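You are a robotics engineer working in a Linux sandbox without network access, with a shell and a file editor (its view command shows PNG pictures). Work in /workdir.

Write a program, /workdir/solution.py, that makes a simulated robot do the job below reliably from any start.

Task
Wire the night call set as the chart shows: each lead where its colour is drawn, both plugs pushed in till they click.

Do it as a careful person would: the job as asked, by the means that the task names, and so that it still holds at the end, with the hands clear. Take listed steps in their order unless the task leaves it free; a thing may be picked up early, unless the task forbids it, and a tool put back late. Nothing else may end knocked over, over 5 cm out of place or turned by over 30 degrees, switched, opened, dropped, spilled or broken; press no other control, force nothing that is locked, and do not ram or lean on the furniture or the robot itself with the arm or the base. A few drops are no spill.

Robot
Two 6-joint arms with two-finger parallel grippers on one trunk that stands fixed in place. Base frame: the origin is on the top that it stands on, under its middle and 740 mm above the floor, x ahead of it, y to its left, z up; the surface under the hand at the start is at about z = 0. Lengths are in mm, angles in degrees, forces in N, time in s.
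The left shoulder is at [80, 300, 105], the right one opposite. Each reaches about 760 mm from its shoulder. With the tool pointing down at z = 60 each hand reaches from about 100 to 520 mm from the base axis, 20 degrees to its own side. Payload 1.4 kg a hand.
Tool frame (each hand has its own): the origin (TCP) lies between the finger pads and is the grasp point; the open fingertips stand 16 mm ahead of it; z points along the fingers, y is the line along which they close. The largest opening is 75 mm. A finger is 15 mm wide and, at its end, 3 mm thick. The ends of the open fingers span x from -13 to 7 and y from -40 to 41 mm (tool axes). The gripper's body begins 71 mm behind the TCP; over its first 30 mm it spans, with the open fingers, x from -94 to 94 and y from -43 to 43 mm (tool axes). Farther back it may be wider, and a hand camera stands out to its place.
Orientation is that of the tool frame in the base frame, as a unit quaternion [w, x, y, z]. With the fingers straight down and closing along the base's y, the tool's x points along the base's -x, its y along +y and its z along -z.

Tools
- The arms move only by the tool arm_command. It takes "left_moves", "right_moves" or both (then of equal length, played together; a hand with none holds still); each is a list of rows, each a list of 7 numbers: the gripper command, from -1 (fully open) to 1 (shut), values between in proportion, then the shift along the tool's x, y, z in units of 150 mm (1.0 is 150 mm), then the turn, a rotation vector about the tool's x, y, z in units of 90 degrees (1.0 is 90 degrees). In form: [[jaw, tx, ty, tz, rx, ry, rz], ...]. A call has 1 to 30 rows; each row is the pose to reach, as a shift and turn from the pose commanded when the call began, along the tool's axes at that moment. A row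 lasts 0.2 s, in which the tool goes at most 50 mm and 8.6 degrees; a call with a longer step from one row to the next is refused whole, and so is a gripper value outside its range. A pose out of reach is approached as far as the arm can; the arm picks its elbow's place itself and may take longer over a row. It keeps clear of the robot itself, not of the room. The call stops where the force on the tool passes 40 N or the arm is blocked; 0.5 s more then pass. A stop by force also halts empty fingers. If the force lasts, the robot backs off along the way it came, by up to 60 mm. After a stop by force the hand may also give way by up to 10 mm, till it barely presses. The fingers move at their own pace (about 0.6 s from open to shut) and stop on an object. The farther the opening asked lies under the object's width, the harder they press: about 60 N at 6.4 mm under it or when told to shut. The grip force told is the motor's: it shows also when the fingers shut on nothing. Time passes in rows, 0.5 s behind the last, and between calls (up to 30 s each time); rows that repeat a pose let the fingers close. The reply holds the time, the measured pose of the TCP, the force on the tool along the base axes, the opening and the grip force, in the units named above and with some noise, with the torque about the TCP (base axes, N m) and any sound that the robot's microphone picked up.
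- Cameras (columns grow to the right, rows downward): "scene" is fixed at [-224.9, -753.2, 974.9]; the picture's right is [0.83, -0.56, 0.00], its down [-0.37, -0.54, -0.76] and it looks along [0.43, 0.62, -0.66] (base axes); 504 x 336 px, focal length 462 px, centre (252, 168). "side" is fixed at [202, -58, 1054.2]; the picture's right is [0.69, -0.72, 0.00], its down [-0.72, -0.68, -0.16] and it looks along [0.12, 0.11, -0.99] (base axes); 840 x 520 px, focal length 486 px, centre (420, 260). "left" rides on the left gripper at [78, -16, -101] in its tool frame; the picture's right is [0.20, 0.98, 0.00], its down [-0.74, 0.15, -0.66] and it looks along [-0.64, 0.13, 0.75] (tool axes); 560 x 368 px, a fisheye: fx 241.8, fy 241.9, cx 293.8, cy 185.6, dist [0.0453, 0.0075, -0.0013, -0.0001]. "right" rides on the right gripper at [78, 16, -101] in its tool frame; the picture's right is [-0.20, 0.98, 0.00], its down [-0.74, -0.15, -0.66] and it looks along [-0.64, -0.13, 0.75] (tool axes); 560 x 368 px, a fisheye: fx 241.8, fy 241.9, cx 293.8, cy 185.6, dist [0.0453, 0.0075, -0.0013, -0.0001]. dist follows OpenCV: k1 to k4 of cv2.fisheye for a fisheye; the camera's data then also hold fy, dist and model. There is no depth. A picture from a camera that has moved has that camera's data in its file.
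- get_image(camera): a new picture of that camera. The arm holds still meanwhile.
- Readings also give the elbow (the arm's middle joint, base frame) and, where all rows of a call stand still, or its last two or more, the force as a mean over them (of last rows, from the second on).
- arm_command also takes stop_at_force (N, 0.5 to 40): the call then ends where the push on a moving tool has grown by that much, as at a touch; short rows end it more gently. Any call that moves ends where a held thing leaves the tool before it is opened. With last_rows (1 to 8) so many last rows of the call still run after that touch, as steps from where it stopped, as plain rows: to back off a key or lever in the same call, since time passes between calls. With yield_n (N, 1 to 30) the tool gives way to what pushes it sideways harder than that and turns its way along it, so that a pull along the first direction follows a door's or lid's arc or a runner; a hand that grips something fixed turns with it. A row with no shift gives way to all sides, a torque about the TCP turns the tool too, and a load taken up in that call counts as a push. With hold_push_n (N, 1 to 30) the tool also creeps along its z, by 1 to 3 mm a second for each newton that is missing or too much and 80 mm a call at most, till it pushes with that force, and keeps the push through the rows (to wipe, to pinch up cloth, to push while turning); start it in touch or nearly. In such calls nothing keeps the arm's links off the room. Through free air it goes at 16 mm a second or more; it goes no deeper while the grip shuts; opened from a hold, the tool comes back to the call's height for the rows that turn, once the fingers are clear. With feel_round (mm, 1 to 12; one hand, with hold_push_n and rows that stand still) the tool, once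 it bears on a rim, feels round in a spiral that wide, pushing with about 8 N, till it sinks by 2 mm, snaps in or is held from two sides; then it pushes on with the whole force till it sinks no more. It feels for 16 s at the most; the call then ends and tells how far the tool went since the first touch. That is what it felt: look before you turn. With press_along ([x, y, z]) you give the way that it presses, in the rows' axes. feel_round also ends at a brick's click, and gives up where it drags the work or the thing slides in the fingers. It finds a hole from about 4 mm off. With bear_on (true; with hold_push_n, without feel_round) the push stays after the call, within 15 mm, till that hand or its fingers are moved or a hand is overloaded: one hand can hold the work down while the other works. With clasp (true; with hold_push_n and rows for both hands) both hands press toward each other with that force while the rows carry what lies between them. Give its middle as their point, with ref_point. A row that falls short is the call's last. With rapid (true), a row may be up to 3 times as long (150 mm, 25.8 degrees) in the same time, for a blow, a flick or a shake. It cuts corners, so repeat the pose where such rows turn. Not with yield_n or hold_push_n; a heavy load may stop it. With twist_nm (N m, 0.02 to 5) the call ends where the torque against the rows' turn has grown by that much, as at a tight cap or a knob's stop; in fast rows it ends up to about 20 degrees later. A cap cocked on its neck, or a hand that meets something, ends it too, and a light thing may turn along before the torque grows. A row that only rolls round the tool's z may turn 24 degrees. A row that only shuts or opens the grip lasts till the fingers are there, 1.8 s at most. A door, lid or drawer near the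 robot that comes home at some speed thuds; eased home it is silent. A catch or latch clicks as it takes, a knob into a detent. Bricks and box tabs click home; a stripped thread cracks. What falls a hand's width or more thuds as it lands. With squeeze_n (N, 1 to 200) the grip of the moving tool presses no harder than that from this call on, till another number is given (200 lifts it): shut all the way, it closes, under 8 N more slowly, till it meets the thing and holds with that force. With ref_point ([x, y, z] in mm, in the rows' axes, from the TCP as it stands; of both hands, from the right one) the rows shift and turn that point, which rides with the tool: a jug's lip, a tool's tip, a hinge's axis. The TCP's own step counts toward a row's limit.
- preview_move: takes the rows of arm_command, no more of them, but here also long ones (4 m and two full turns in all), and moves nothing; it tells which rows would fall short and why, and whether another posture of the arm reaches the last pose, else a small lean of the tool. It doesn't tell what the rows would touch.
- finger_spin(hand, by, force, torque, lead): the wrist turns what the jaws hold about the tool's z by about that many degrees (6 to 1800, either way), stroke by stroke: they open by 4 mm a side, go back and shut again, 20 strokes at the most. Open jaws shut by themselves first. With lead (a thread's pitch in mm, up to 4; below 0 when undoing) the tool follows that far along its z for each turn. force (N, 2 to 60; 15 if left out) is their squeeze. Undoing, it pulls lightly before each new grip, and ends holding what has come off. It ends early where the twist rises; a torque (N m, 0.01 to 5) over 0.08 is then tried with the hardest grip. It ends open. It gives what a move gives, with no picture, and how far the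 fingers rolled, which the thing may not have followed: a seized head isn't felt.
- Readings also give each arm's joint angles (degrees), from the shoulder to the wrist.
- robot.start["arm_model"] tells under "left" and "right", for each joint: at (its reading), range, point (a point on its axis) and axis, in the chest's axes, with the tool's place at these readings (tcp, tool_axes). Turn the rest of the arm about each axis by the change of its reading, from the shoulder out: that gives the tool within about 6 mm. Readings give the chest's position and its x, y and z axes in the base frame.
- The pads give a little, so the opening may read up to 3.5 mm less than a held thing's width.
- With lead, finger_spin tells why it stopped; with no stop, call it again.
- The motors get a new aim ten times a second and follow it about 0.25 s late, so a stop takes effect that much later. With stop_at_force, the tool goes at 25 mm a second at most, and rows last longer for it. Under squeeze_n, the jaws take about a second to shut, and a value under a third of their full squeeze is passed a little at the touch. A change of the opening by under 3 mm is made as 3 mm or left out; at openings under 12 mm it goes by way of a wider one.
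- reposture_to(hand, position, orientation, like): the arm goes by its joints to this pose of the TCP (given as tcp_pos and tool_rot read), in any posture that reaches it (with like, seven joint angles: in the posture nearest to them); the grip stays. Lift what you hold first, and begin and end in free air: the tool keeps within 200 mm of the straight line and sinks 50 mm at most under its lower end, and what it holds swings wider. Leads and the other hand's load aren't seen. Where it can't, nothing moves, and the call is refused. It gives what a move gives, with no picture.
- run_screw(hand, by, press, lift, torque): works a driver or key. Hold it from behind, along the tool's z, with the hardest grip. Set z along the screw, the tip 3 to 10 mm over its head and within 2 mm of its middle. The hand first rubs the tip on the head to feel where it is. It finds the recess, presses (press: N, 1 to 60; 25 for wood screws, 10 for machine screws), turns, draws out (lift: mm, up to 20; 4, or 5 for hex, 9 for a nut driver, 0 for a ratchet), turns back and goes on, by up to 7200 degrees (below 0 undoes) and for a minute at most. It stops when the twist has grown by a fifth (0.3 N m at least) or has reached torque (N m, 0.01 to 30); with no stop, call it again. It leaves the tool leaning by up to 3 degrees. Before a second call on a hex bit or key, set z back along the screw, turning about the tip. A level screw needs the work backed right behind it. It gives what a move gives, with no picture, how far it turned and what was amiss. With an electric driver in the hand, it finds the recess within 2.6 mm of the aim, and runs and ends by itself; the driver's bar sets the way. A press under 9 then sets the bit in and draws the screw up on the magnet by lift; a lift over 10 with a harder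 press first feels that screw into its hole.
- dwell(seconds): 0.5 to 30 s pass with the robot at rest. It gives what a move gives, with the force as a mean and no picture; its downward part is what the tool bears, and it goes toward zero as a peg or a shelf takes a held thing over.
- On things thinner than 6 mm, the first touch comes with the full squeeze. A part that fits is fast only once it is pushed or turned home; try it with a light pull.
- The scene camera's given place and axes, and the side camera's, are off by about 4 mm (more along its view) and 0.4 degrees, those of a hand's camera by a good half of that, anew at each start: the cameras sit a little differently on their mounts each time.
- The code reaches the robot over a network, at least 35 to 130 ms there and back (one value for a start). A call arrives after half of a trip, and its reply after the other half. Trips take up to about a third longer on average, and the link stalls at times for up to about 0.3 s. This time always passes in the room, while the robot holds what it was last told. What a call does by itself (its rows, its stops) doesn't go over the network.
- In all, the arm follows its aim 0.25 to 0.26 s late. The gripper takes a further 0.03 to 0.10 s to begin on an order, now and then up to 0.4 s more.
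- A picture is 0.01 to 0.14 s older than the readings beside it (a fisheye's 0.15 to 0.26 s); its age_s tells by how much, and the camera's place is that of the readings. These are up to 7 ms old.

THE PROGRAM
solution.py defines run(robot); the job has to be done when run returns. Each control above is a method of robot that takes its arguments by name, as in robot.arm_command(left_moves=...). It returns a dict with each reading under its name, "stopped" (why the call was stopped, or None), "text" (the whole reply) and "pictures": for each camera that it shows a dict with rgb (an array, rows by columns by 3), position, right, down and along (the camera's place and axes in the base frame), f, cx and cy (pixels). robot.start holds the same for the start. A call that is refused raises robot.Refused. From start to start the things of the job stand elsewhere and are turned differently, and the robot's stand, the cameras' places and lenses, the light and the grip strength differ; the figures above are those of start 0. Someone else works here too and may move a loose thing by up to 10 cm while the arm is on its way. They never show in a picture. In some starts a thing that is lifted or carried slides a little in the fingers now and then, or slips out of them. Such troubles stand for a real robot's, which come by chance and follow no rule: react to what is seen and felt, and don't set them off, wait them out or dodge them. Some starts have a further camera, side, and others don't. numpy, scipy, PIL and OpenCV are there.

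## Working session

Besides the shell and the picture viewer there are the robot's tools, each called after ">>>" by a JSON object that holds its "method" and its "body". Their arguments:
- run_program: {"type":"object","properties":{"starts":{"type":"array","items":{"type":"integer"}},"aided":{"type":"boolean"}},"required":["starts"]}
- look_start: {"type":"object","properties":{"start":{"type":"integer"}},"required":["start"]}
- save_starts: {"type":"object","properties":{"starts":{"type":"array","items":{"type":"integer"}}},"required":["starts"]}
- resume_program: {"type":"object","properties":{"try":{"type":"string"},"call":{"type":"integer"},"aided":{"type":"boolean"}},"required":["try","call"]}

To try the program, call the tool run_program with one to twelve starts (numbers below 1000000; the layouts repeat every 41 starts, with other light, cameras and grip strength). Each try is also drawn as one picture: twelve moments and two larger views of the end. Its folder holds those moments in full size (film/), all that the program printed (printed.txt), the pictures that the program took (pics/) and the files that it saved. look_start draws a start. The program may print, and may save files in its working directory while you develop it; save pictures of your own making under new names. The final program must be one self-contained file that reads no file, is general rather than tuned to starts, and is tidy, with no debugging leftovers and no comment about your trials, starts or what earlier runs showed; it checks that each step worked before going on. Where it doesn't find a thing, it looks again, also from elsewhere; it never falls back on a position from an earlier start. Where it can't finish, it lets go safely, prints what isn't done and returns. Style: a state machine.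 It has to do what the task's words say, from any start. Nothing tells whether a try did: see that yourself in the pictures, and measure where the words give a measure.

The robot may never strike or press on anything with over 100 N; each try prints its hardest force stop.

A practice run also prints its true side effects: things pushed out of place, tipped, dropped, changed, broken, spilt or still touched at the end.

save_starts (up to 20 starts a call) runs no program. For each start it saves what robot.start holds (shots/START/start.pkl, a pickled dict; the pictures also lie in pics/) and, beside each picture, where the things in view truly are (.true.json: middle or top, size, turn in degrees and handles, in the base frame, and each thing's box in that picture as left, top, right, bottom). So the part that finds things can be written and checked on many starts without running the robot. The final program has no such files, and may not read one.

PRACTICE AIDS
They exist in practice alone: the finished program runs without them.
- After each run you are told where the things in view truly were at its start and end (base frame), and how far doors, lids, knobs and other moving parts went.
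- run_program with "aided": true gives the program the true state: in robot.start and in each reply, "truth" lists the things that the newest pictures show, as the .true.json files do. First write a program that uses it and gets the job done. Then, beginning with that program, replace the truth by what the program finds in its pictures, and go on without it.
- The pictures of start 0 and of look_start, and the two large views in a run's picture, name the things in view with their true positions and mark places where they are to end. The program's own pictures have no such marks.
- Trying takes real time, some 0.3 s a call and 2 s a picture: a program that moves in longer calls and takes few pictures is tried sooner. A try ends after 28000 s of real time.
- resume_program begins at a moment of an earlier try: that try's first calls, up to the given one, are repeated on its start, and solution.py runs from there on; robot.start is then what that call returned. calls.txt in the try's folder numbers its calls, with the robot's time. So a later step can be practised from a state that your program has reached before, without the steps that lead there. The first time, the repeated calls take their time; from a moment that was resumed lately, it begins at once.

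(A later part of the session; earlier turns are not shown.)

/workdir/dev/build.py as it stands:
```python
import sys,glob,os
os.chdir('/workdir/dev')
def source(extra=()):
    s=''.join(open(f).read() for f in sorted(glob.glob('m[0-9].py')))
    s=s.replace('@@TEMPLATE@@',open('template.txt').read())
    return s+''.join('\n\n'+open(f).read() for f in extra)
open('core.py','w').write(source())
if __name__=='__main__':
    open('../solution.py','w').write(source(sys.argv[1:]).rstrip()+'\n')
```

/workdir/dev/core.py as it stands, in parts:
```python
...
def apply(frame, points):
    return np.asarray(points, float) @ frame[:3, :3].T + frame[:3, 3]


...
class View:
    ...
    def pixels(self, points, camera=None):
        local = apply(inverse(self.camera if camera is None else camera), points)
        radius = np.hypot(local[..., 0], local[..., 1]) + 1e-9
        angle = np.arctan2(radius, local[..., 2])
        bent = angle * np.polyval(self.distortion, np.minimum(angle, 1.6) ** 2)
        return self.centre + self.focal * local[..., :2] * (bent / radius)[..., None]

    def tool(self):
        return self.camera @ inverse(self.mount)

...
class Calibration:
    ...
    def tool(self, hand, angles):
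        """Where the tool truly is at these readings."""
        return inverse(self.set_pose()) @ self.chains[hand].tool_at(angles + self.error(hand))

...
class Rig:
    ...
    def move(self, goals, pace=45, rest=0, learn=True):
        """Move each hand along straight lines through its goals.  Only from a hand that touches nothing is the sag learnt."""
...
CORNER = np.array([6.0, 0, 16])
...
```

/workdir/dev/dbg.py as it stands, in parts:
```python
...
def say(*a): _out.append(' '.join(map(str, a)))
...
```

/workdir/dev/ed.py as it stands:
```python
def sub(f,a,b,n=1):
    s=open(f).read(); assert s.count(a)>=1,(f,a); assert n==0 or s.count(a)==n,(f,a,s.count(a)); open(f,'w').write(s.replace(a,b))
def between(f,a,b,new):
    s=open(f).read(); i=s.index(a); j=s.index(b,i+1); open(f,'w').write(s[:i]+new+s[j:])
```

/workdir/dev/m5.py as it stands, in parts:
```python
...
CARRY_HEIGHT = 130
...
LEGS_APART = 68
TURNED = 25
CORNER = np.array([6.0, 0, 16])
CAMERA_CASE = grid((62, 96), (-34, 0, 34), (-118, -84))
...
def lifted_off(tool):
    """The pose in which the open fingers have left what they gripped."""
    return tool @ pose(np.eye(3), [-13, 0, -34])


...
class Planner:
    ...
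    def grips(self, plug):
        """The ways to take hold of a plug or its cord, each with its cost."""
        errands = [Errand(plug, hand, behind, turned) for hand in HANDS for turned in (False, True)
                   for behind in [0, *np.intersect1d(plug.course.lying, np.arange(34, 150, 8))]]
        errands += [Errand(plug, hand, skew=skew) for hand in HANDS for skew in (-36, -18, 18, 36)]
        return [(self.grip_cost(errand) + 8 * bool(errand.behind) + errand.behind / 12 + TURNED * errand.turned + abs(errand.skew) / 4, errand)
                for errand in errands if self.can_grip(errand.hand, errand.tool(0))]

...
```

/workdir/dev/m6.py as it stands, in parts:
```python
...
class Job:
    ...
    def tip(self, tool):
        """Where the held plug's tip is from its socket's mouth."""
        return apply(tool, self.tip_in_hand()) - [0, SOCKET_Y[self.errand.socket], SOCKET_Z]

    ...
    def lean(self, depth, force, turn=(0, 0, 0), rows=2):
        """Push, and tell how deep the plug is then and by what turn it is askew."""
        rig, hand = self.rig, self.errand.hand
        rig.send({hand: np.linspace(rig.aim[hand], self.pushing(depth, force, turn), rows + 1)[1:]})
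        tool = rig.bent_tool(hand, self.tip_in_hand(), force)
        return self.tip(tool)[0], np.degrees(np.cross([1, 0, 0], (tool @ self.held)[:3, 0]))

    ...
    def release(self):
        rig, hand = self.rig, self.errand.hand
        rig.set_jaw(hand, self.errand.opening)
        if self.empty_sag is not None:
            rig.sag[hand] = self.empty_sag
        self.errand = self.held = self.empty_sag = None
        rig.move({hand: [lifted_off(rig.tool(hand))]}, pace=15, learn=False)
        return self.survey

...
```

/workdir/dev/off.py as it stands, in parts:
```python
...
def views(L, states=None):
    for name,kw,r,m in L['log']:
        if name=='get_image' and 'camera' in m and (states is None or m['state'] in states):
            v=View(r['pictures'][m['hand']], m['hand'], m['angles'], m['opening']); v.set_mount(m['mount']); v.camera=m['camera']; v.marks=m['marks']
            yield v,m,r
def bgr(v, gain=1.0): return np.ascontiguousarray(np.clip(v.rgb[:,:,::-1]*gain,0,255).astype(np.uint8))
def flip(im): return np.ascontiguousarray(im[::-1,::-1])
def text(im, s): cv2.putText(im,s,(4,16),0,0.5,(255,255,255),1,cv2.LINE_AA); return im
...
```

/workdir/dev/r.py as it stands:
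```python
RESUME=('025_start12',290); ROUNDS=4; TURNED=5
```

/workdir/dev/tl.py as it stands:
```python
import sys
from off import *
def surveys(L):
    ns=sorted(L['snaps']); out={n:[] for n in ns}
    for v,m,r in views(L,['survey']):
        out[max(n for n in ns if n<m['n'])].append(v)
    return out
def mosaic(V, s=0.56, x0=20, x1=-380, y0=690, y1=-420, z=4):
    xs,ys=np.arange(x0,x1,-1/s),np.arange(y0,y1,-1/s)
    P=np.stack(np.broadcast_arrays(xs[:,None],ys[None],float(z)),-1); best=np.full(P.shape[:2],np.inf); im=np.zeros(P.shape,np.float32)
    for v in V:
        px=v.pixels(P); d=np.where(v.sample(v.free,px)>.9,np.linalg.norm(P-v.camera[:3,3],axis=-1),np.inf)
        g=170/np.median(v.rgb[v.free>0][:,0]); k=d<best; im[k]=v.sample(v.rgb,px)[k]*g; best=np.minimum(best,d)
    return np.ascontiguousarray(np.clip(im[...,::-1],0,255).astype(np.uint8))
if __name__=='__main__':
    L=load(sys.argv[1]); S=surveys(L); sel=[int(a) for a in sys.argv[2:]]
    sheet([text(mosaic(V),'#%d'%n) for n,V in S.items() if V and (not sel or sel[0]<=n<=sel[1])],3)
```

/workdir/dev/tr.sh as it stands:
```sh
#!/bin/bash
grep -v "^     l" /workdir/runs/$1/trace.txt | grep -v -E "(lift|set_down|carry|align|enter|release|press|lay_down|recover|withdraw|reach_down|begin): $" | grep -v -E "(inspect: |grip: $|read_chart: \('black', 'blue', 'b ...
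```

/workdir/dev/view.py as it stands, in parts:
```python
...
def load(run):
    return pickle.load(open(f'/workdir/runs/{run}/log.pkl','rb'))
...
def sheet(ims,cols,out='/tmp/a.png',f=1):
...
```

>>> {"method": "run_program", "body": {"starts": [29,100001,2003,5010,777], "aided": true}}

```text
start 29: the program ran to its end; ended at 1104 s after 820 calls; force stops 0; side effects: none; picture: runs/029_start29/film.png
truly, at the start (base frame, mm): black lead middle [290.0, 82.0, 2.0]; black plug middle [407.0, 84.0, 6.0], turned -106.0 degrees; black plug middle [389.0, 18.0, 6.0], turned -106.0 degrees; blue lead middle [258.0, -137.0, 3.0]; blue plug middle [361.0, -63.0, 8.0], turned -70.0 degrees; blue plug middle [385.0, -127.0, 8.0], turned -70.0 degrees; red lead middle [253.0, 173.0, 3.0]; red plug middle [377.0, 208.0, 8.0], turned -90.0 degrees; red plug middle [377.0, 140.0, 8.0], turned -90.0 degrees; green lead middle [199.0, 352.0, 2.0]; green plug middle [317.0, 330.0, 6.0], turned -117.0 degrees; green plug middle [286.0, 270.0, 6.0], turned -117.0 degrees; yellow lead middle [205.0, -240.0, 2.0]; yellow plug middle [320.0, -204.0, 6.0], turned -89.0 degrees; yellow plug middle [321.0, -272.0, 6.0], turned -89.0 degrees
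truly, at the end (base frame, mm): black lead middle [365.0, 242.0, 27.0]; black plug middle [460.0, 365.0, 42.0], turned -89.0 degrees; black plug middle [460.0, 124.0, 42.0], turned -91.0 degrees; blue lead middle [349.0, 211.0, 21.0]; blue plug middle [470.0, 260.0, 42.0], turned -90.0 degrees; blue plug middle [470.0, 168.0, 42.0], turned -90.0 degrees; red lead middle [350.0, -7.0, 20.0]; red plug middle [470.0, 36.0, 42.0], turned -90.0 degrees; red plug middle [470.0, -55.0, 42.0], turned -90.0 degrees; green lead middle [362.0, -34.0, 24.0]; green plug middle [462.0, 80.0, 42.0], turned -89.0 degrees; green plug middle [462.0, -139.0, 42.0], turned -90.0 degrees; yellow lead middle [349.0, -216.0, 26.0]; yellow plug middle [462.0, -181.0, 42.0], turned -90.0 degrees; yellow plug middle [462.0, -265.0, 42.0], turned -90.0 degrees
trouble in set_down: INJECTED drop at [-83.4 103.9 507.6]
trouble in release: the way is out of reach
trouble in lift: INJECTED drop at [-148.2  491.2   72.1]
trouble in lift: INJECTED drop at [-188.4  416.9  123.6]
trouble in set_down: INJECTED drop at [ -70.7 -199.2  520. ]
trouble in grip: the fingers are shut on 0.0 mm
All five leads are wired as the chart shows.
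FILLED [0, 1, 2, 3, 4, 5, 6, 7, 8, 9] troubles 6 rounds 19

start 100001: the program ran to its end; ended at 1000 s after 763 calls; force stops 0; side effects: none; picture: runs/029_start100001/film.png
truly, at the start (base frame, mm): black lead middle [278.0, 65.0, 2.0]; black plug middle [392.0, 94.0, 6.0], turned -92.0 degrees; black plug middle [389.0, 26.0, 6.0], turned -92.0 degrees; blue lead middle [275.0, -165.0, 4.0]; blue plug middle [364.0, -73.0, 8.0], turned -59.0 degrees; blue plug middle [397.0, -133.0, 8.0], turned -60.0 degrees; red lead middle [231.0, 202.0, 3.0]; red plug middle [353.0, 241.0, 8.0], turned -88.0 degrees; red plug middle [355.0, 172.0, 8.0], turned -88.0 degrees; green lead middle [250.0, 417.0, 2.0]; green plug middle [368.0, 399.0, 6.0], turned -115.0 degrees; green plug middle [339.0, 338.0, 6.0], turned -115.0 degrees; yellow lead middle [184.0, -243.0, 2.0]; yellow plug middle [289.0, -183.0, 6.0], turned -78.0 degrees; yellow plug middle [304.0, -250.0, 6.0], turned -77.0 degrees
truly, at the end (base frame, mm): black lead middle [367.0, 241.0, 21.0]; black plug middle [460.0, 365.0, 42.0], turned -90.0 degrees; black plug middle [460.0, 124.0, 42.0], turned -90.0 degrees; blue lead middle [350.0, 209.0, 24.0]; blue plug middle [470.0, 260.0, 42.0], turned -90.0 degrees; blue plug middle [470.0, 168.0, 42.0], turned -90.0 degrees; red lead middle [350.0, -7.0, 19.0]; red plug middle [470.0, 36.0, 42.0], turned -90.0 degrees; red plug middle [469.0, -55.0, 42.0], turned -90.0 degrees; green lead middle [361.0, -31.0, 24.0]; green plug middle [462.0, 80.0, 42.0], turned -90.0 degrees; green plug middle [462.0, -139.0, 42.0], turned -91.0 degrees; yellow lead middle [350.0, -221.0, 23.0]; yellow plug middle [462.0, -181.0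, 42.0], turned -90.0 degrees; yellow plug middle [462.0, -265.0, 42.0], turned -90.0 degrees
trouble in lift: INJECTED drop at [-162.5  307.9  382. ]
trouble in lift: INJECTED drop at [-229.2  368.6  195.6]
trouble in lift: INJECTED drop at [-254.4  405.7  198.5]
trouble in set_down: INJECTED drop at [-49.6 291.6 515.4]
All five leads are wired as the chart shows.
FILLED [0, 1, 2, 3, 4, 5, 6, 7, 8, 9] troubles 4 rounds 18

start 2003: the program ran to its end; ended at 1246 s after 938 calls; force stops 0; side effects: none; picture: runs/029_start2003/film.png
truly, at the start (base frame, mm): black lead middle [313.0, 155.0, 2.0]; black plug middle [430.0, 149.0, 6.0], turned -110.0 degrees; black plug middle [408.0, 85.0, 6.0], turned -110.0 degrees; blue lead middle [289.0, -111.0, 3.0]; blue plug middle [385.0, -28.0, 8.0], turned -65.0 degrees; blue plug middle [415.0, -89.0, 8.0], turned -65.0 degrees; red lead middle [230.0, 239.0, 4.0]; red plug middle [355.0, 212.0, 8.0], turned -118.0 degrees; red plug middle [323.0, 151.0, 8.0], turned -118.0 degrees; green lead middle [296.0, 372.0, 2.0]; green plug middle [416.0, 381.0, 6.0], turned -102.0 degrees; green plug middle [401.0, 315.0, 6.0], turned -102.0 degrees; yellow lead middle [218.0, -224.0, 2.0]; yellow plug middle [335.0, -197.0, 6.0], turned -93.0 degrees; yellow plug middle [331.0, -265.0, 6.0], turned -93.0 degrees
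truly, at the end (base frame, mm): black lead middle [365.0, 243.0, 26.0]; black plug middle [460.0, 365.0, 42.0], turned -89.0 degrees; black plug middle [460.0, 125.0, 43.0], turned -91.0 degrees; blue lead middle [349.0, 211.0, 21.0]; blue plug middle [470.0, 260.0, 42.0], turned -90.0 degrees; blue plug middle [469.0, 168.0, 42.0], turned -90.0 degrees; red lead middle [349.0, -6.0, 20.0]; red plug middle [469.0, 36.0, 42.0], turned -90.0 degrees; red plug middle [469.0, -55.0, 42.0], turned -90.0 degrees; green lead middle [361.0, -28.0, 24.0]; green plug middle [462.0, 80.0, 42.0], turned -89.0 degrees; green plug middle [462.0, -139.0, 42.0], turned -91.0 degrees; yellow lead middle [350.0, -216.0, 26.0]; yellow plug middle [462.0, -181.0, 42.0], turned -90.0 degrees; yellow plug middle [462.0, -265.0, 42.0], turned -90.0 degrees
trouble in set_down: INJECTED drop at [-179.   542.5  212.8]
trouble in lift: INJECTED drop at [-132.4  -97.8  120.1]
trouble in lift: INJECTED drop at [-162.9 -130.7  307.7]
trouble in release: the way is out of reach
trouble in set_down: INJECTED drop at [-215.8  146.1  190.8]
trouble in grip: the fingers are shut on 10.8 mm
trouble in grip: the fingers are shut on 10.6 mm
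All five leads are wired as the chart shows.
FILLED [0, 1, 2, 3, 4, 5, 6, 7, 8, 9] troubles 7 rounds 21

start 5010: the program ran to its end; ended at 1113 s after 847 calls; force stops 0; side effects: none; picture: runs/029_start5010/film.png
truly, at the start (base frame, mm): black lead middle [245.0, 74.0, 2.0]; black plug middle [358.0, 100.0, 6.0], turned -91.0 degrees; black plug middle [357.0, 32.0, 6.0], turned -91.0 degrees; blue lead middle [140.0, 8.0, 3.0]; blue plug middle [265.0, 30.0, 8.0], turned -96.0 degrees; blue plug middle [259.0, -38.0, 8.0], turned -96.0 degrees; red lead middle [217.0, 224.0, 3.0]; red plug middle [334.0, 276.0, 8.0], turned -81.0 degrees; red plug middle [344.0, 209.0, 8.0], turned -81.0 degrees; green lead middle [263.0, 484.0, 2.0]; green plug middle [383.0, 485.0, 6.0], turned -106.0 degrees; green plug middle [364.0, 419.0, 6.0], turned -106.0 degrees; yellow lead middle [249.0, -89.0, 2.0]; yellow plug middle [351.0, -25.0, 6.0], turned -74.0 degrees; yellow plug middle [369.0, -91.0, 6.0], turned -74.0 degrees
truly, at the end (base frame, mm): black lead middle [315.0, 293.0, 25.0]; black plug middle [410.0, 414.0, 42.0], turned -90.0 degrees; black plug middle [410.0, 175.0, 42.0], turned -91.0 degrees; blue lead middle [300.0, 253.0, 24.0]; blue plug middle [419.0, 310.0, 42.0], turned -90.0 degrees; blue plug middle [420.0, 218.0, 42.0], turned -90.0 degrees; red lead middle [299.0, 36.0, 22.0]; red plug middle [419.0, 86.0, 42.0], turned -90.0 degrees; red plug middle [420.0, -5.0, 42.0], turned -90.0 degrees; green lead middle [313.0, 22.0, 20.0]; green plug middle [412.0, 130.0, 42.0], turned -90.0 degrees; green plug middle [412.0, -89.0, 42.0], turned -90.0 degrees; yellow lead middle [298.0, -164.0, 26.0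]; yellow plug middle [411.0, -131.0, 42.0], turned -90.0 degrees; yellow plug middle [411.0, -215.0, 42.0], turned -92.0 degrees
trouble in lift: INJECTED drop at [-143.7  135.2  238.9]
trouble in reach_down: the fingers are held off the blue lead
trouble in set_down: INJECTED drop at [-50.5  -2.9 508.6]
trouble in grip: the fingers are shut on 0.0 mm
trouble in lift: INJECTED drop at [-131.9 -257.9   35.2]
trouble in set_down: INJECTED drop at [-152.3 -336.7  249.7]
All five leads are wired as the chart shows.
FILLED [0, 1, 2, 3, 4, 5, 6, 7, 8, 9] troubles 6 rounds 21

start 777: the program ran to its end; ended at 1000 s after 767 calls; force stops 0; side effects: none; picture: runs/029_start777/film.png
truly, at the start (base frame, mm): black lead middle [278.0, 63.0, 2.0]; black plug middle [392.0, 90.0, 6.0], turned -94.0 degrees; black plug middle [388.0, 22.0, 6.0], turned -94.0 degrees; blue lead middle [237.0, -113.0, 3.0]; blue plug middle [355.0, -66.0, 8.0], turned -84.0 degrees; blue plug middle [363.0, -134.0, 8.0], turned -84.0 degrees; red lead middle [269.0, 205.0, 3.0]; red plug middle [396.0, 204.0, 8.0], turned -103.0 degrees; red plug middle [379.0, 137.0, 8.0], turned -107.0 degrees; green lead middle [284.0, 242.0, 4.0]; green plug middle [356.0, 322.0, 6.0], turned -63.0 degrees; green plug middle [412.0, 273.0, 6.0], turned -68.0 degrees; yellow lead middle [210.0, -227.0, 2.0]; yellow plug middle [326.0, -199.0, 6.0], turned -93.0 degrees; yellow plug middle [323.0, -267.0, 6.0], turned -93.0 degrees
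truly, at the end (base frame, mm): black lead middle [365.0, 243.0, 27.0]; black plug middle [460.0, 365.0, 43.0], turned -89.0 degrees; black plug middle [460.0, 125.0, 42.0], turned -91.0 degrees; blue lead middle [349.0, 212.0, 21.0]; blue plug middle [470.0, 260.0, 42.0], turned -90.0 degrees; blue plug middle [469.0, 168.0, 42.0], turned -90.0 degrees; red lead middle [350.0, -10.0, 26.0]; red plug middle [470.0, -55.0, 42.0], turned 90.0 degrees; red plug middle [469.0, 36.0, 42.0], turned 90.0 degrees; green lead middle [360.0, -30.0, 29.0]; green plug middle [462.0, 80.0, 42.0], turned -90.0 degrees; green plug middle [462.0, -139.0, 42.0], turned -90.0 degrees; yellow lead middle [350.0, -216.0, 26.0]; yellow plug middle [462.0, -181.0, 42.0], turned -90.0 degrees; yellow plug middle [462.0, -265.0, 42.0], turned -90.0 degrees
trouble in lift: INJECTED drop at [-117.6  193.5  346.3]
trouble in grip: the fingers are shut on 0.0 mm
trouble in carry: INJECTED drop at [-152.4  -19.7  158.9]
trouble in lift: INJECTED drop at [-140.7  -72.8  394.5]
trouble in release: the way is out of reach
trouble in carry: INJECTED drop at [-77.7  -6.  109. ]
All five leads are wired as the chart shows.
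FILLED [0, 1, 2, 3, 4, 5, 6, 7, 8, 9] troubles 6 rounds 18
```

```bash
cd /workdir/dev; ./tr.sh 029_start777 | cut -c1-150; grep -n -B3 -A1 'CLICK' ../runs/029_start777/trace.txt | grep -E 'CLICK' ; python3 tl.py 029_start777
```

```text
#19 choose: left green(-121,272,27) -> (-127,498,12) other (-112,431,12)
#58 choose: left red(-103,91,-38) -> (-105,554,24) other (-134,615,24)
 !! heard: thud
!! lift: INJECTED drop at [-117.6 193.5 346.3]
#91 choose: right red(-97,173,20) behind 98 -> (-93,-438,-6) other (-86,-371,-6)
!! grip: the fingers are shut on 0.0 mm
#115 choose: left red(-100,196,-1) behind 34 -> (-134,615,24) other (-105,554,24)
#121 grip: w 1.6
#154 choose: left blue(-129,-116,6) -> SOCKET 1 other (-110,118,0)
#213 choose: left blue(-105,97,-34) -> SOCKET 2 other 
#263 choose: left black(-88,-28,-4) -> SOCKET 3 other (-110,315,0)
#313 choose: left black(-145,294,69) way 1 -> SOCKET 0 other 
#313 approach: [-143.8 294. ] yaw 67.5 fit 0.95 way 1 under {}
#360 choose: left red(-138,612,24) -> SOCKET 5 other (-110,-105,0)
 !! heard: thud
!! carry: INJECTED drop at [-152.4 -19.7 158.9]
#399 choose: left red(-100,6,-25) -> SOCKET 5 other (-110,-105,0)
 !! heard: thud
!! lift: INJECTED drop at [-140.7 -72.8 394.5]
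!! release: the way is out of reach
#441 choose: right red(-103,-15,0) -> SOCKET 6 other (-110,-13,0)
#496 choose: right red(-168,-4,66) -> SOCKET 5 other 
!! carry: INJECTED drop at [-77.7 -6. 109. ]
#529 choose: left red(-40,34,27) way 2 -> SOCKET 5 other 
#529 approach: [-40. 33.6] yaw 26.5 fit 0.98 way 2 under {}
#573 choose: left green(-130,497,11) -> SOCKET 4 other (-110,-174,0)
#625 choose: left green(-148,-141,-53) -> SOCKET 7 other 
#672 choose: right yellow(-151,-248,-3) -> SOCKET 8 other (-110,-315,0)
#722 choose: right yellow(-146,-342,-56) -> SOCKET 9 other 
#763 choose: 
All five leads are wired as the chart shows.
#763 finish: 
FILLED [0, 1, 2, 3, 4, 5, 6, 7, 8, 9] troubles 6 rounds 18
61:     lean 31.0 13 -> 29.6 askew [-0.   0.1  0.1] e 14.7 Fx -23 CLICK
62:     lean 30.0 0 -> 29.4 askew [-0.   0.4  0.1] e 1.0 Fx -4 CLICK
86:     lean 30.0 0 -> 28.3 askew [ 0.   0.1 -0.5] e 0.6 Fx -3 CLICK
105:     lean 10.0 13 -> 10.2 askew [ 0.  -0.4  0.3] e 14.1 Fx -21 CLICK
106:     lean 9.0 0 -> 9.1 askew [ 0.  -0.2 -0.1] e 0.8 Fx -1 CLICK
125:     lean 5.0 10 -> 8.1 askew [ 0.  -0.3 -0.4] e 10.3 Fx -16 CLICK
127:     lean 9.0 0 -> 7.7 askew [ 0.   0.5 -0.1] e 0.8 Fx -4 CLICK
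174:     lean 30.0 0 -> 29.4 askew [-0.   0.1  0.1] e 0.7 Fx -2 CLICK
205:     lean 30.0 0 -> 28.6 askew [ 0.   0.6 -0.3] e 0.8 Fx -3 CLICK
225:     lean 14.3 13 -> 14.6 askew [ 0.  -0.6  0.6] e 13.2 Fx -21 CLICK
226:     lean 14.0 0 -> 13.9 askew [ 0.  -0.1 -0. ] e 0.7 Fx -4 CLICK
247:     lean 15.0 13 -> 14.1 askew [ 0.  -0.1  0.3] e 9.7 Fx -18 CLICK
248:     lean 14.0 0 -> 13.4 askew [ 0.   0.3 -0.2] e 0.5 Fx -0 CLICK
267:     lean 14.5 13 -> 15.0 askew [ 0.  -0.1 -0.6] e 13.5 Fx -21 CLICK
268:     lean 14.0 0 -> 14.3 askew [ 0.   0.1 -0.3] e 0.7 Fx 0 CLICK
286:     lean 13.8 13 -> 14.0 askew [ 0.  -0.2 -0.2] e 13.5 Fx -15 CLICK
287:     lean 14.0 0 -> 14.0 askew [-0.   0.1  0.1] e 0.5 Fx -5 CLICK
```

View /workdir/runs/029_start777/film.png

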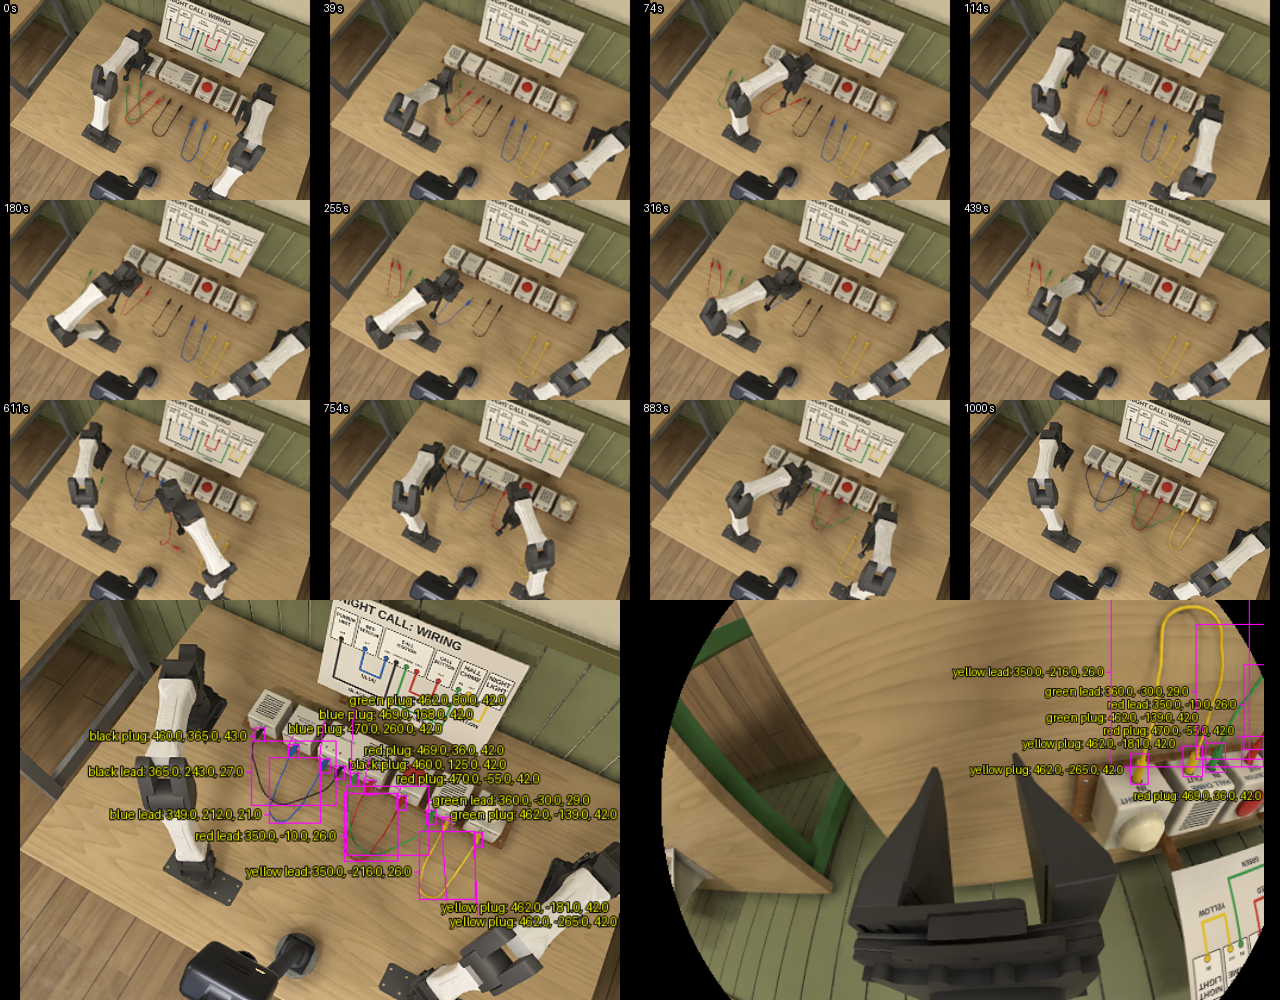

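```bash
cd /workdir/dev; for s in 29 5010 2003; do echo == $s; ./tr.sh 029_start$s | cut -c1-150 | grep -B2 -A1 -E '!! (grip|reach_down)'; done; cat sh.py; cat off.py
```

```text
== 29
#591 choose: right green(-98,-491,-108) -> SOCKET 4 other (-110,-189,0)
#648 choose: left green(-119,-155,-112) -> SOCKET 7 other 
!! grip: the fingers are shut on 0.0 mm
#672 choose: left green(-101,-159,-106) -> SOCKET 7 other 
== 5010
#51 choose: left red(-97,107,-19) -> (-108,508,20) other (-131,571,20)
#90 choose: left blue(-177,-135,-6) -> SOCKET 2 other (-85,210,0)
!! reach_down: the fingers are held off the blue lead
#113 choose: left blue(-177,-135,-6) skew -36 way 7 -> SOCKET 2 other (-85,210,0)
--
#255 choose: left green(-76,-22,-98) way 1 -> (-120,-259,0) other (-120,-191,0)
#257 choose: right green(-78,-24,-89) behind 74 turned 1 -> (-200,-439,-110) other (-90,-281,0)
!! grip: the fingers are shut on 0.0 mm
#281 choose: left green(-87,-23,-87) behind 42 -> (-120,-259,0) other (-120,-191,0)
== 2003
#350 choose: left green(-61,331,-12) -> (-90,-146,0) other (-90,-214,0)
#398 choose: left black(-105,580,-153) behind 34 turned 1 way 5 -> (-200,206,-110) other (-90,364,0)
!! grip: the fingers are shut on 10.8 mm
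#431 choose: left black(-105,579,-154) behind 34 turned 1 way 4 -> (-200,206,-110) other (-90,364,0)
!! grip: the fingers are shut on 10.6 mm
#464 choose: left black(-105,576,-150) turned 1 way 29 -> (-200,206,-110) other (-90,364,0)
import sys
from off import *
L=load(sys.argv[1]); ns=[int(a) for a in sys.argv[2:]]
sheet([text(flip(bgr(v,1.15)),'#%d %s'%(m['n'],m['state'])) for v,m,r in views(L) if m['n'] in ns],3)
import build; from core import *; from view import load, sheet
np.set_printoptions(precision=2, suppress=True, linewidth=220)
def views(L, states=None):
    for name,kw,r,m in L['log']:
        if name=='get_image' and 'camera' in m and (states is None or m['state'] in states):
            v=View(r['pictures'][m['hand']], m['hand'], m['angles'], m['opening']); v.set_mount(m['mount']); v.camera=m['camera']; v.marks=m['marks']
            yield v,m,r
def bgr(v, gain=1.0): return np.ascontiguousarray(np.clip(v.rgb[:,:,::-1]*gain,0,255).astype(np.uint8))
def flip(im): return np.ascontiguousarray(im[::-1,::-1])
def text(im, s): cv2.putText(im,s,(4,16),0,0.5,(255,255,255),1,cv2.LINE_AA); return im
def crop_held(v, held, colour, Z=5, half=(34,46), gain=1.4, extra=()):
    k=KINDS[colour]; c=np.round(v.pixels(np.array([-4.,0,16]), v.mount)).astype(int)
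    x0,y0=c[0]-half[0],c[1]-half[1]
    im=cv2.resize(bgr(v,gain)[y0:y0+2*half[1],x0:x0+2*half[0]],None,fx=Z,fy=Z,interpolation=cv2.INTER_CUBIC)
    for H,col in ((held,(255,255,255)),)+tuple(extra):
      if H is not None:
        for rings in (k.grip,k.boot,k.rings((k.half,2.5),(k.tip,2.5))):
            cv2.polylines(im,[cv2.convexHull(((v.pixels(apply(H,rings),v.mount)+.5-[x0,y0])*Z).astype(np.int32))],True,col,1)
    return flip(im)
COL=dict(black=(255,255,255),blue=(255,80,0),green=(0,220,0),red=(0,0,255),yellow=(0,230,230))
def share_im(T):
    return np.clip(sum(T.shares[c][...,None]*np.array(COL[c]) for c in COL)*(0.3+0.7*T.view.free[...,None]),0,255).astype(np.uint8)
```

```bash
cd /workdir/dev; cat > t62.py <<'E'
import sys
from off import *
ims=[]
for arg in sys.argv[1:]:
    run,a=arg.split(','); a=int(a); L=load(run)
    for v,m,r in views(L,['approach','reach_down']):
        if a<=m['n']<=a+9:
            im=bgr(v,1.15); p=m['plug']
            for d in (-6,0,6):
                px=v.pixels(apply(p,[d,0,0])); cv2.circle(im,tuple(np.round(px).astype(int)),1,(255,0,255),-1)
            c=np.round(v.pixels(p[:3,3])).astype(int); c=np.clip(c,[100,75],[460,293])
            im=cv2.resize(im[c[1]-75:c[1]+75,c[0]-100:c[0]+100],None,fx=2.3,fy=2.3,interpolation=cv2.INTER_CUBIC)
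            miss=apply(v.tool(),CORNER)
            ims.append(text(flip(im),'%s #%d %s marks %d z %.1f'%(run[9:],m['n'],m['state'],m['marks'],miss[2])))
    del L
sheet(ims,4)
E
python3 t62.py 029_start29,648 029_start5010,90 029_start5010,257 029_start777,91 029_start2003,398 029_start2003,431
```

```text
(no output)
```

View /tmp/a.png

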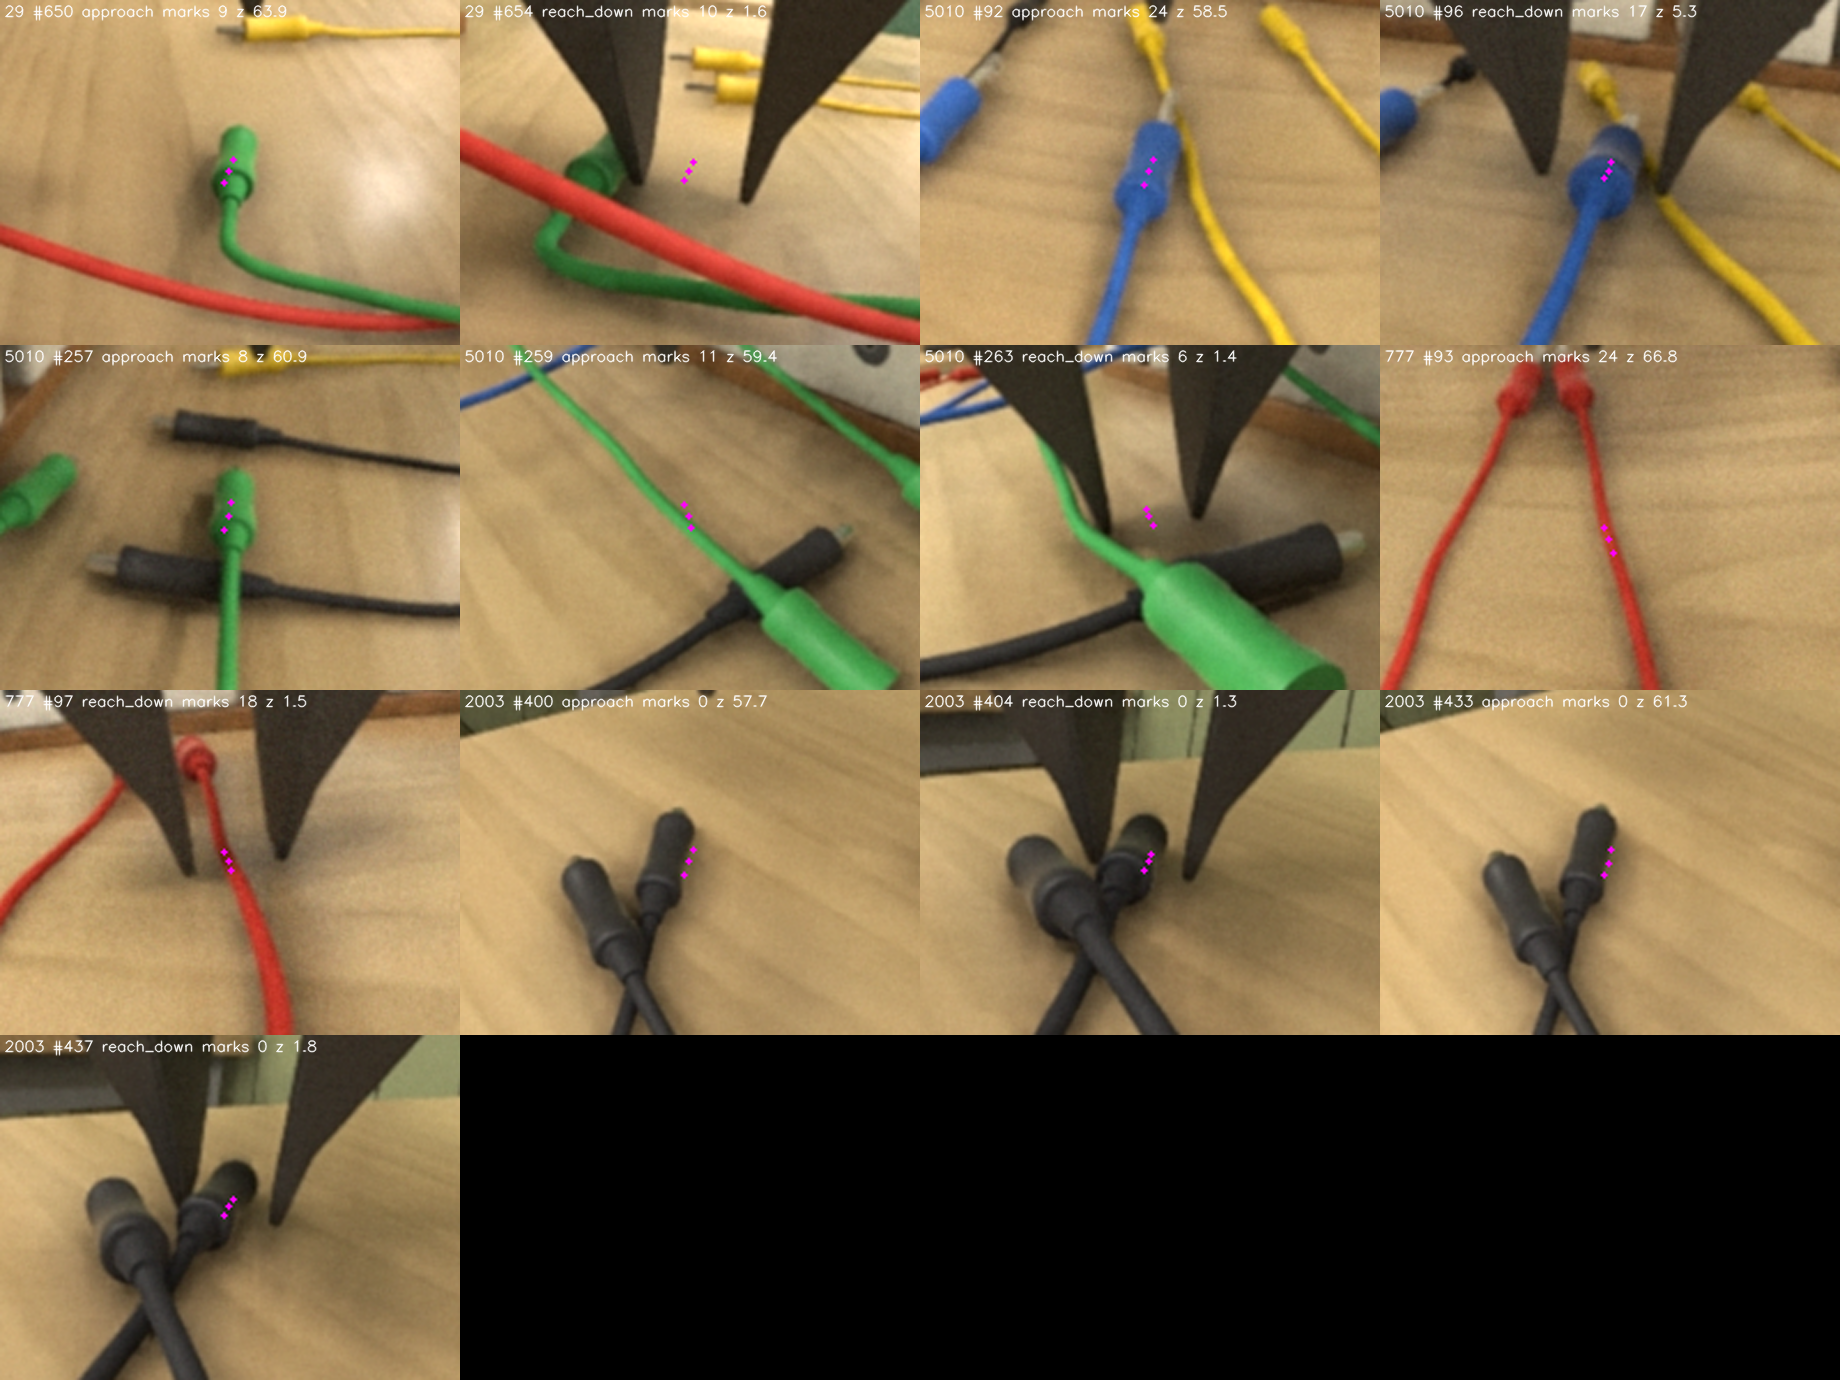

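```bash
cd /workdir/dev; python3 - <<'E'
from ed import *
sub('m6.py','''        rig.move({hand: [lifted_off(rig.tool(hand))]}, pace=15, learn=False)
        return self.survey''','''        if rig.tool(hand)[2, 3] < CARRY_HEIGHT:
            rig.move({hand: [lifted_off(rig.tool(hand))]}, pace=15, learn=False)
        return self.survey''')
sub('m5.py','TURNED = 25\n','')
sub('m5.py','TURNED * errand.turned','25 * errand.turned')
E
./tr.sh 028_start25 s | cut -c1-130 | head -16
cat > inj2.py <<'E'
_trace0 = trace
def trace(job, spy):
    press0, n = job.press, [0]
    def press():
        n[0] += 1
        what = PLAN.get(n[0])
        if what == 'half':
            say('!! INJECTED half'); job.lean(job.tip(job.rig.tool(job.errand.hand))[0] - 3, 0, rows=3); return job.release
        if what == 'deaf':
            say('!! INJECTED deaf'); take0 = job.rig.take
            def take(r): take0(r); job.rig.clicked = False
            job.rig.take = take; job.rig.clicked = False
            try: return press0()
            finally: del job.rig.take
        return press0()
    job.press = press
    _trace0(job, spy)
E
```

```text
#2 survey: bla(-47,-114,1) bla(-49,-45,3) blu(-131,-110,-13) blu(-147,-177,-13) gre(-102,309,1) gre(-100,241,1) red(-165,147,16) r
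#19 choose: right red(-146,82,17) -> (-127,-513,-14) other (-112,-446,-14)
#44 survey: bla(-49,-46,3) bla(-46,-116,2) blu(-146,-176,-13) blu(-130,-110,-13) gre(-102,309,1) gre(-100,241,1) red(-127,-508,-13
#59 choose: right blue(-146,-176,-14) -> SOCKET 2 other (-185,180,0)
#105 survey: bla(-50,-46,2) bla(-45,-116,2) blu(-182,223,60) gre(-102,308,1) gre(-100,241,1) red(-128,-508,-13) red(-131,-443,-15)
#120 choose: left blue(-182,223,61) -> SOCKET 1 other 
#151 survey: bla(-50,-46,3) bla(-45,-116,2) gre(-102,309,1) gre(-100,241,1) red(-128,-508,-13) red(-131,-443,-15) yel(-57,-364,5) 
#166 choose: left green(-100,241,1) -> (-112,431,12) other (-127,498,12)
#191 survey: bla(-49,-46,3) bla(-46,-116,3) gre(-113,428,22) gre(-165,480,28) red(-128,-508,-13) red(-131,-443,-16) yel(-64,-296,5
#206 choose: left black(-49,-46,3) way 1 -> SOCKET 0 other (-85,59,0)
#240 survey: bla(-126,95,-40) gre(-113,428,22) gre(-165,480,28) red(-128,-508,-13) red(-131,-443,-16) yel(-64,-296,5) yel(-57,-364
#255 choose: left black(-126,95,-40) -> SOCKET 3 other 
#255 approach: [-125.9 95.9] yaw -39.7 fit 0.96 under {'blue': (48, 122)}
#285 survey: gre(-113,427,22) gre(-164,479,28) red(-128,-508,-13) red(-131,-443,-16) yel(-64,-296,5) yel(-56,-364,5)
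#300 choose: right red(-131,-443,-16) -> SOCKET 5 other (-110,-105,0)
#342 survey: gre(-114,428,22) gre(-165,480,28) red(-111,-117,-28) yel(-64,-296,5) yel(-57,-364,5)
```

```bash
cd /workdir/dev; echo "RESUME=('028_start25',44); PLAN={1:'half',3:'deaf',5:'half',8:'deaf',10:'half',13:'half',15:'deaf'}" > r.py; python3 build.py dbg.py inj2.py r.py
```

```text
(no output)
```

>>> {"method": "resume_program", "body": {"try": "028_start25", "call": 44, "aided": true}}

```text
start 25: the program ran to its end; ended at 2216 s after 1681 calls; force stops 2, the hardest at 40 N; side effects: none; picture: runs/030_start25/film.png
truly, at the start (base frame, mm): black lead middle [318.0, -16.0, 2.0]; black plug middle [426.0, 3.0, 6.0], turned -87.0 degrees; black plug middle [430.0, -65.0, 6.0], turned -87.0 degrees; blue lead middle [227.0, -68.0, 3.0]; blue plug middle [354.0, -64.0, 8.0], turned -103.0 degrees; blue plug middle [339.0, -130.0, 8.0], turned -103.0 degrees; red lead middle [211.0, 130.0, 3.0]; red plug middle [319.0, 199.0, 8.0], turned -73.0 degrees; red plug middle [339.0, 134.0, 8.0], turned -73.0 degrees; green lead middle [261.0, 322.0, 2.0]; green plug middle [375.0, 359.0, 6.0], turned -88.0 degrees; green plug middle [376.0, 291.0, 6.0], turned -88.0 degrees; yellow lead middle [303.0, -291.0, 2.0]; yellow plug middle [414.0, -246.0, 6.0], turned -84.0 degrees; yellow plug middle [421.0, -314.0, 6.0], turned -84.0 degrees
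truly, at the end (base frame, mm): black lead middle [366.0, 249.0, 25.0]; black plug middle [459.0, 365.0, 42.0], turned -89.0 degrees; black plug middle [460.0, 124.0, 43.0], turned -91.0 degrees; blue lead middle [351.0, 213.0, 20.0]; blue plug middle [470.0, 260.0, 42.0], turned -90.0 degrees; blue plug middle [470.0, 168.0, 42.0], turned -90.0 degrees; red lead middle [358.0, -33.0, 22.0]; red plug middle [470.0, 36.0, 42.0], turned -90.0 degrees; red plug middle [470.0, -55.0, 42.0], turned -90.0 degrees; green lead middle [317.0, 38.0, 25.0]; green plug middle [455.0, 79.0, 41.0], turned -91.0 degrees; green plug middle [364.0, -49.0, 7.0], turned 109.0 degrees; yellow lead middle [349.0, -221.0, 24.0]; yellow plug middle [462.0, -181.0, 42.0], turned -90.0 degrees; yellow plug middle [462.0, -265.0, 42.0], turned -90.0 degrees
trouble in inspect: the plug sits askew in the fingers
trouble in grip: the fingers are shut on 0.0 mm
trouble in lift: the left hand is held back
trouble in lift: the right hand is held back
trouble in lift: the right hand is held back
trouble in lift: the right hand is held back
trouble in lift: the right hand is held back
trouble in lift: the right hand is held back
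trouble in lift: the right hand is held back
trouble in lift: the right hand is held back
trouble in lift: the right hand is held back
trouble in lift: the right hand is held back
trouble in lift: the right hand is held back
trouble in lift: the right hand is held back
trouble in lift: the right hand is held back
trouble in lift: the right hand is held back
trouble in lift: the right hand is held back
trouble in lift: the right hand is held back
Not wired: green
FILLED [0, 1, 2, 3, 5, 6, 8, 9] troubles 18 rounds 33
```

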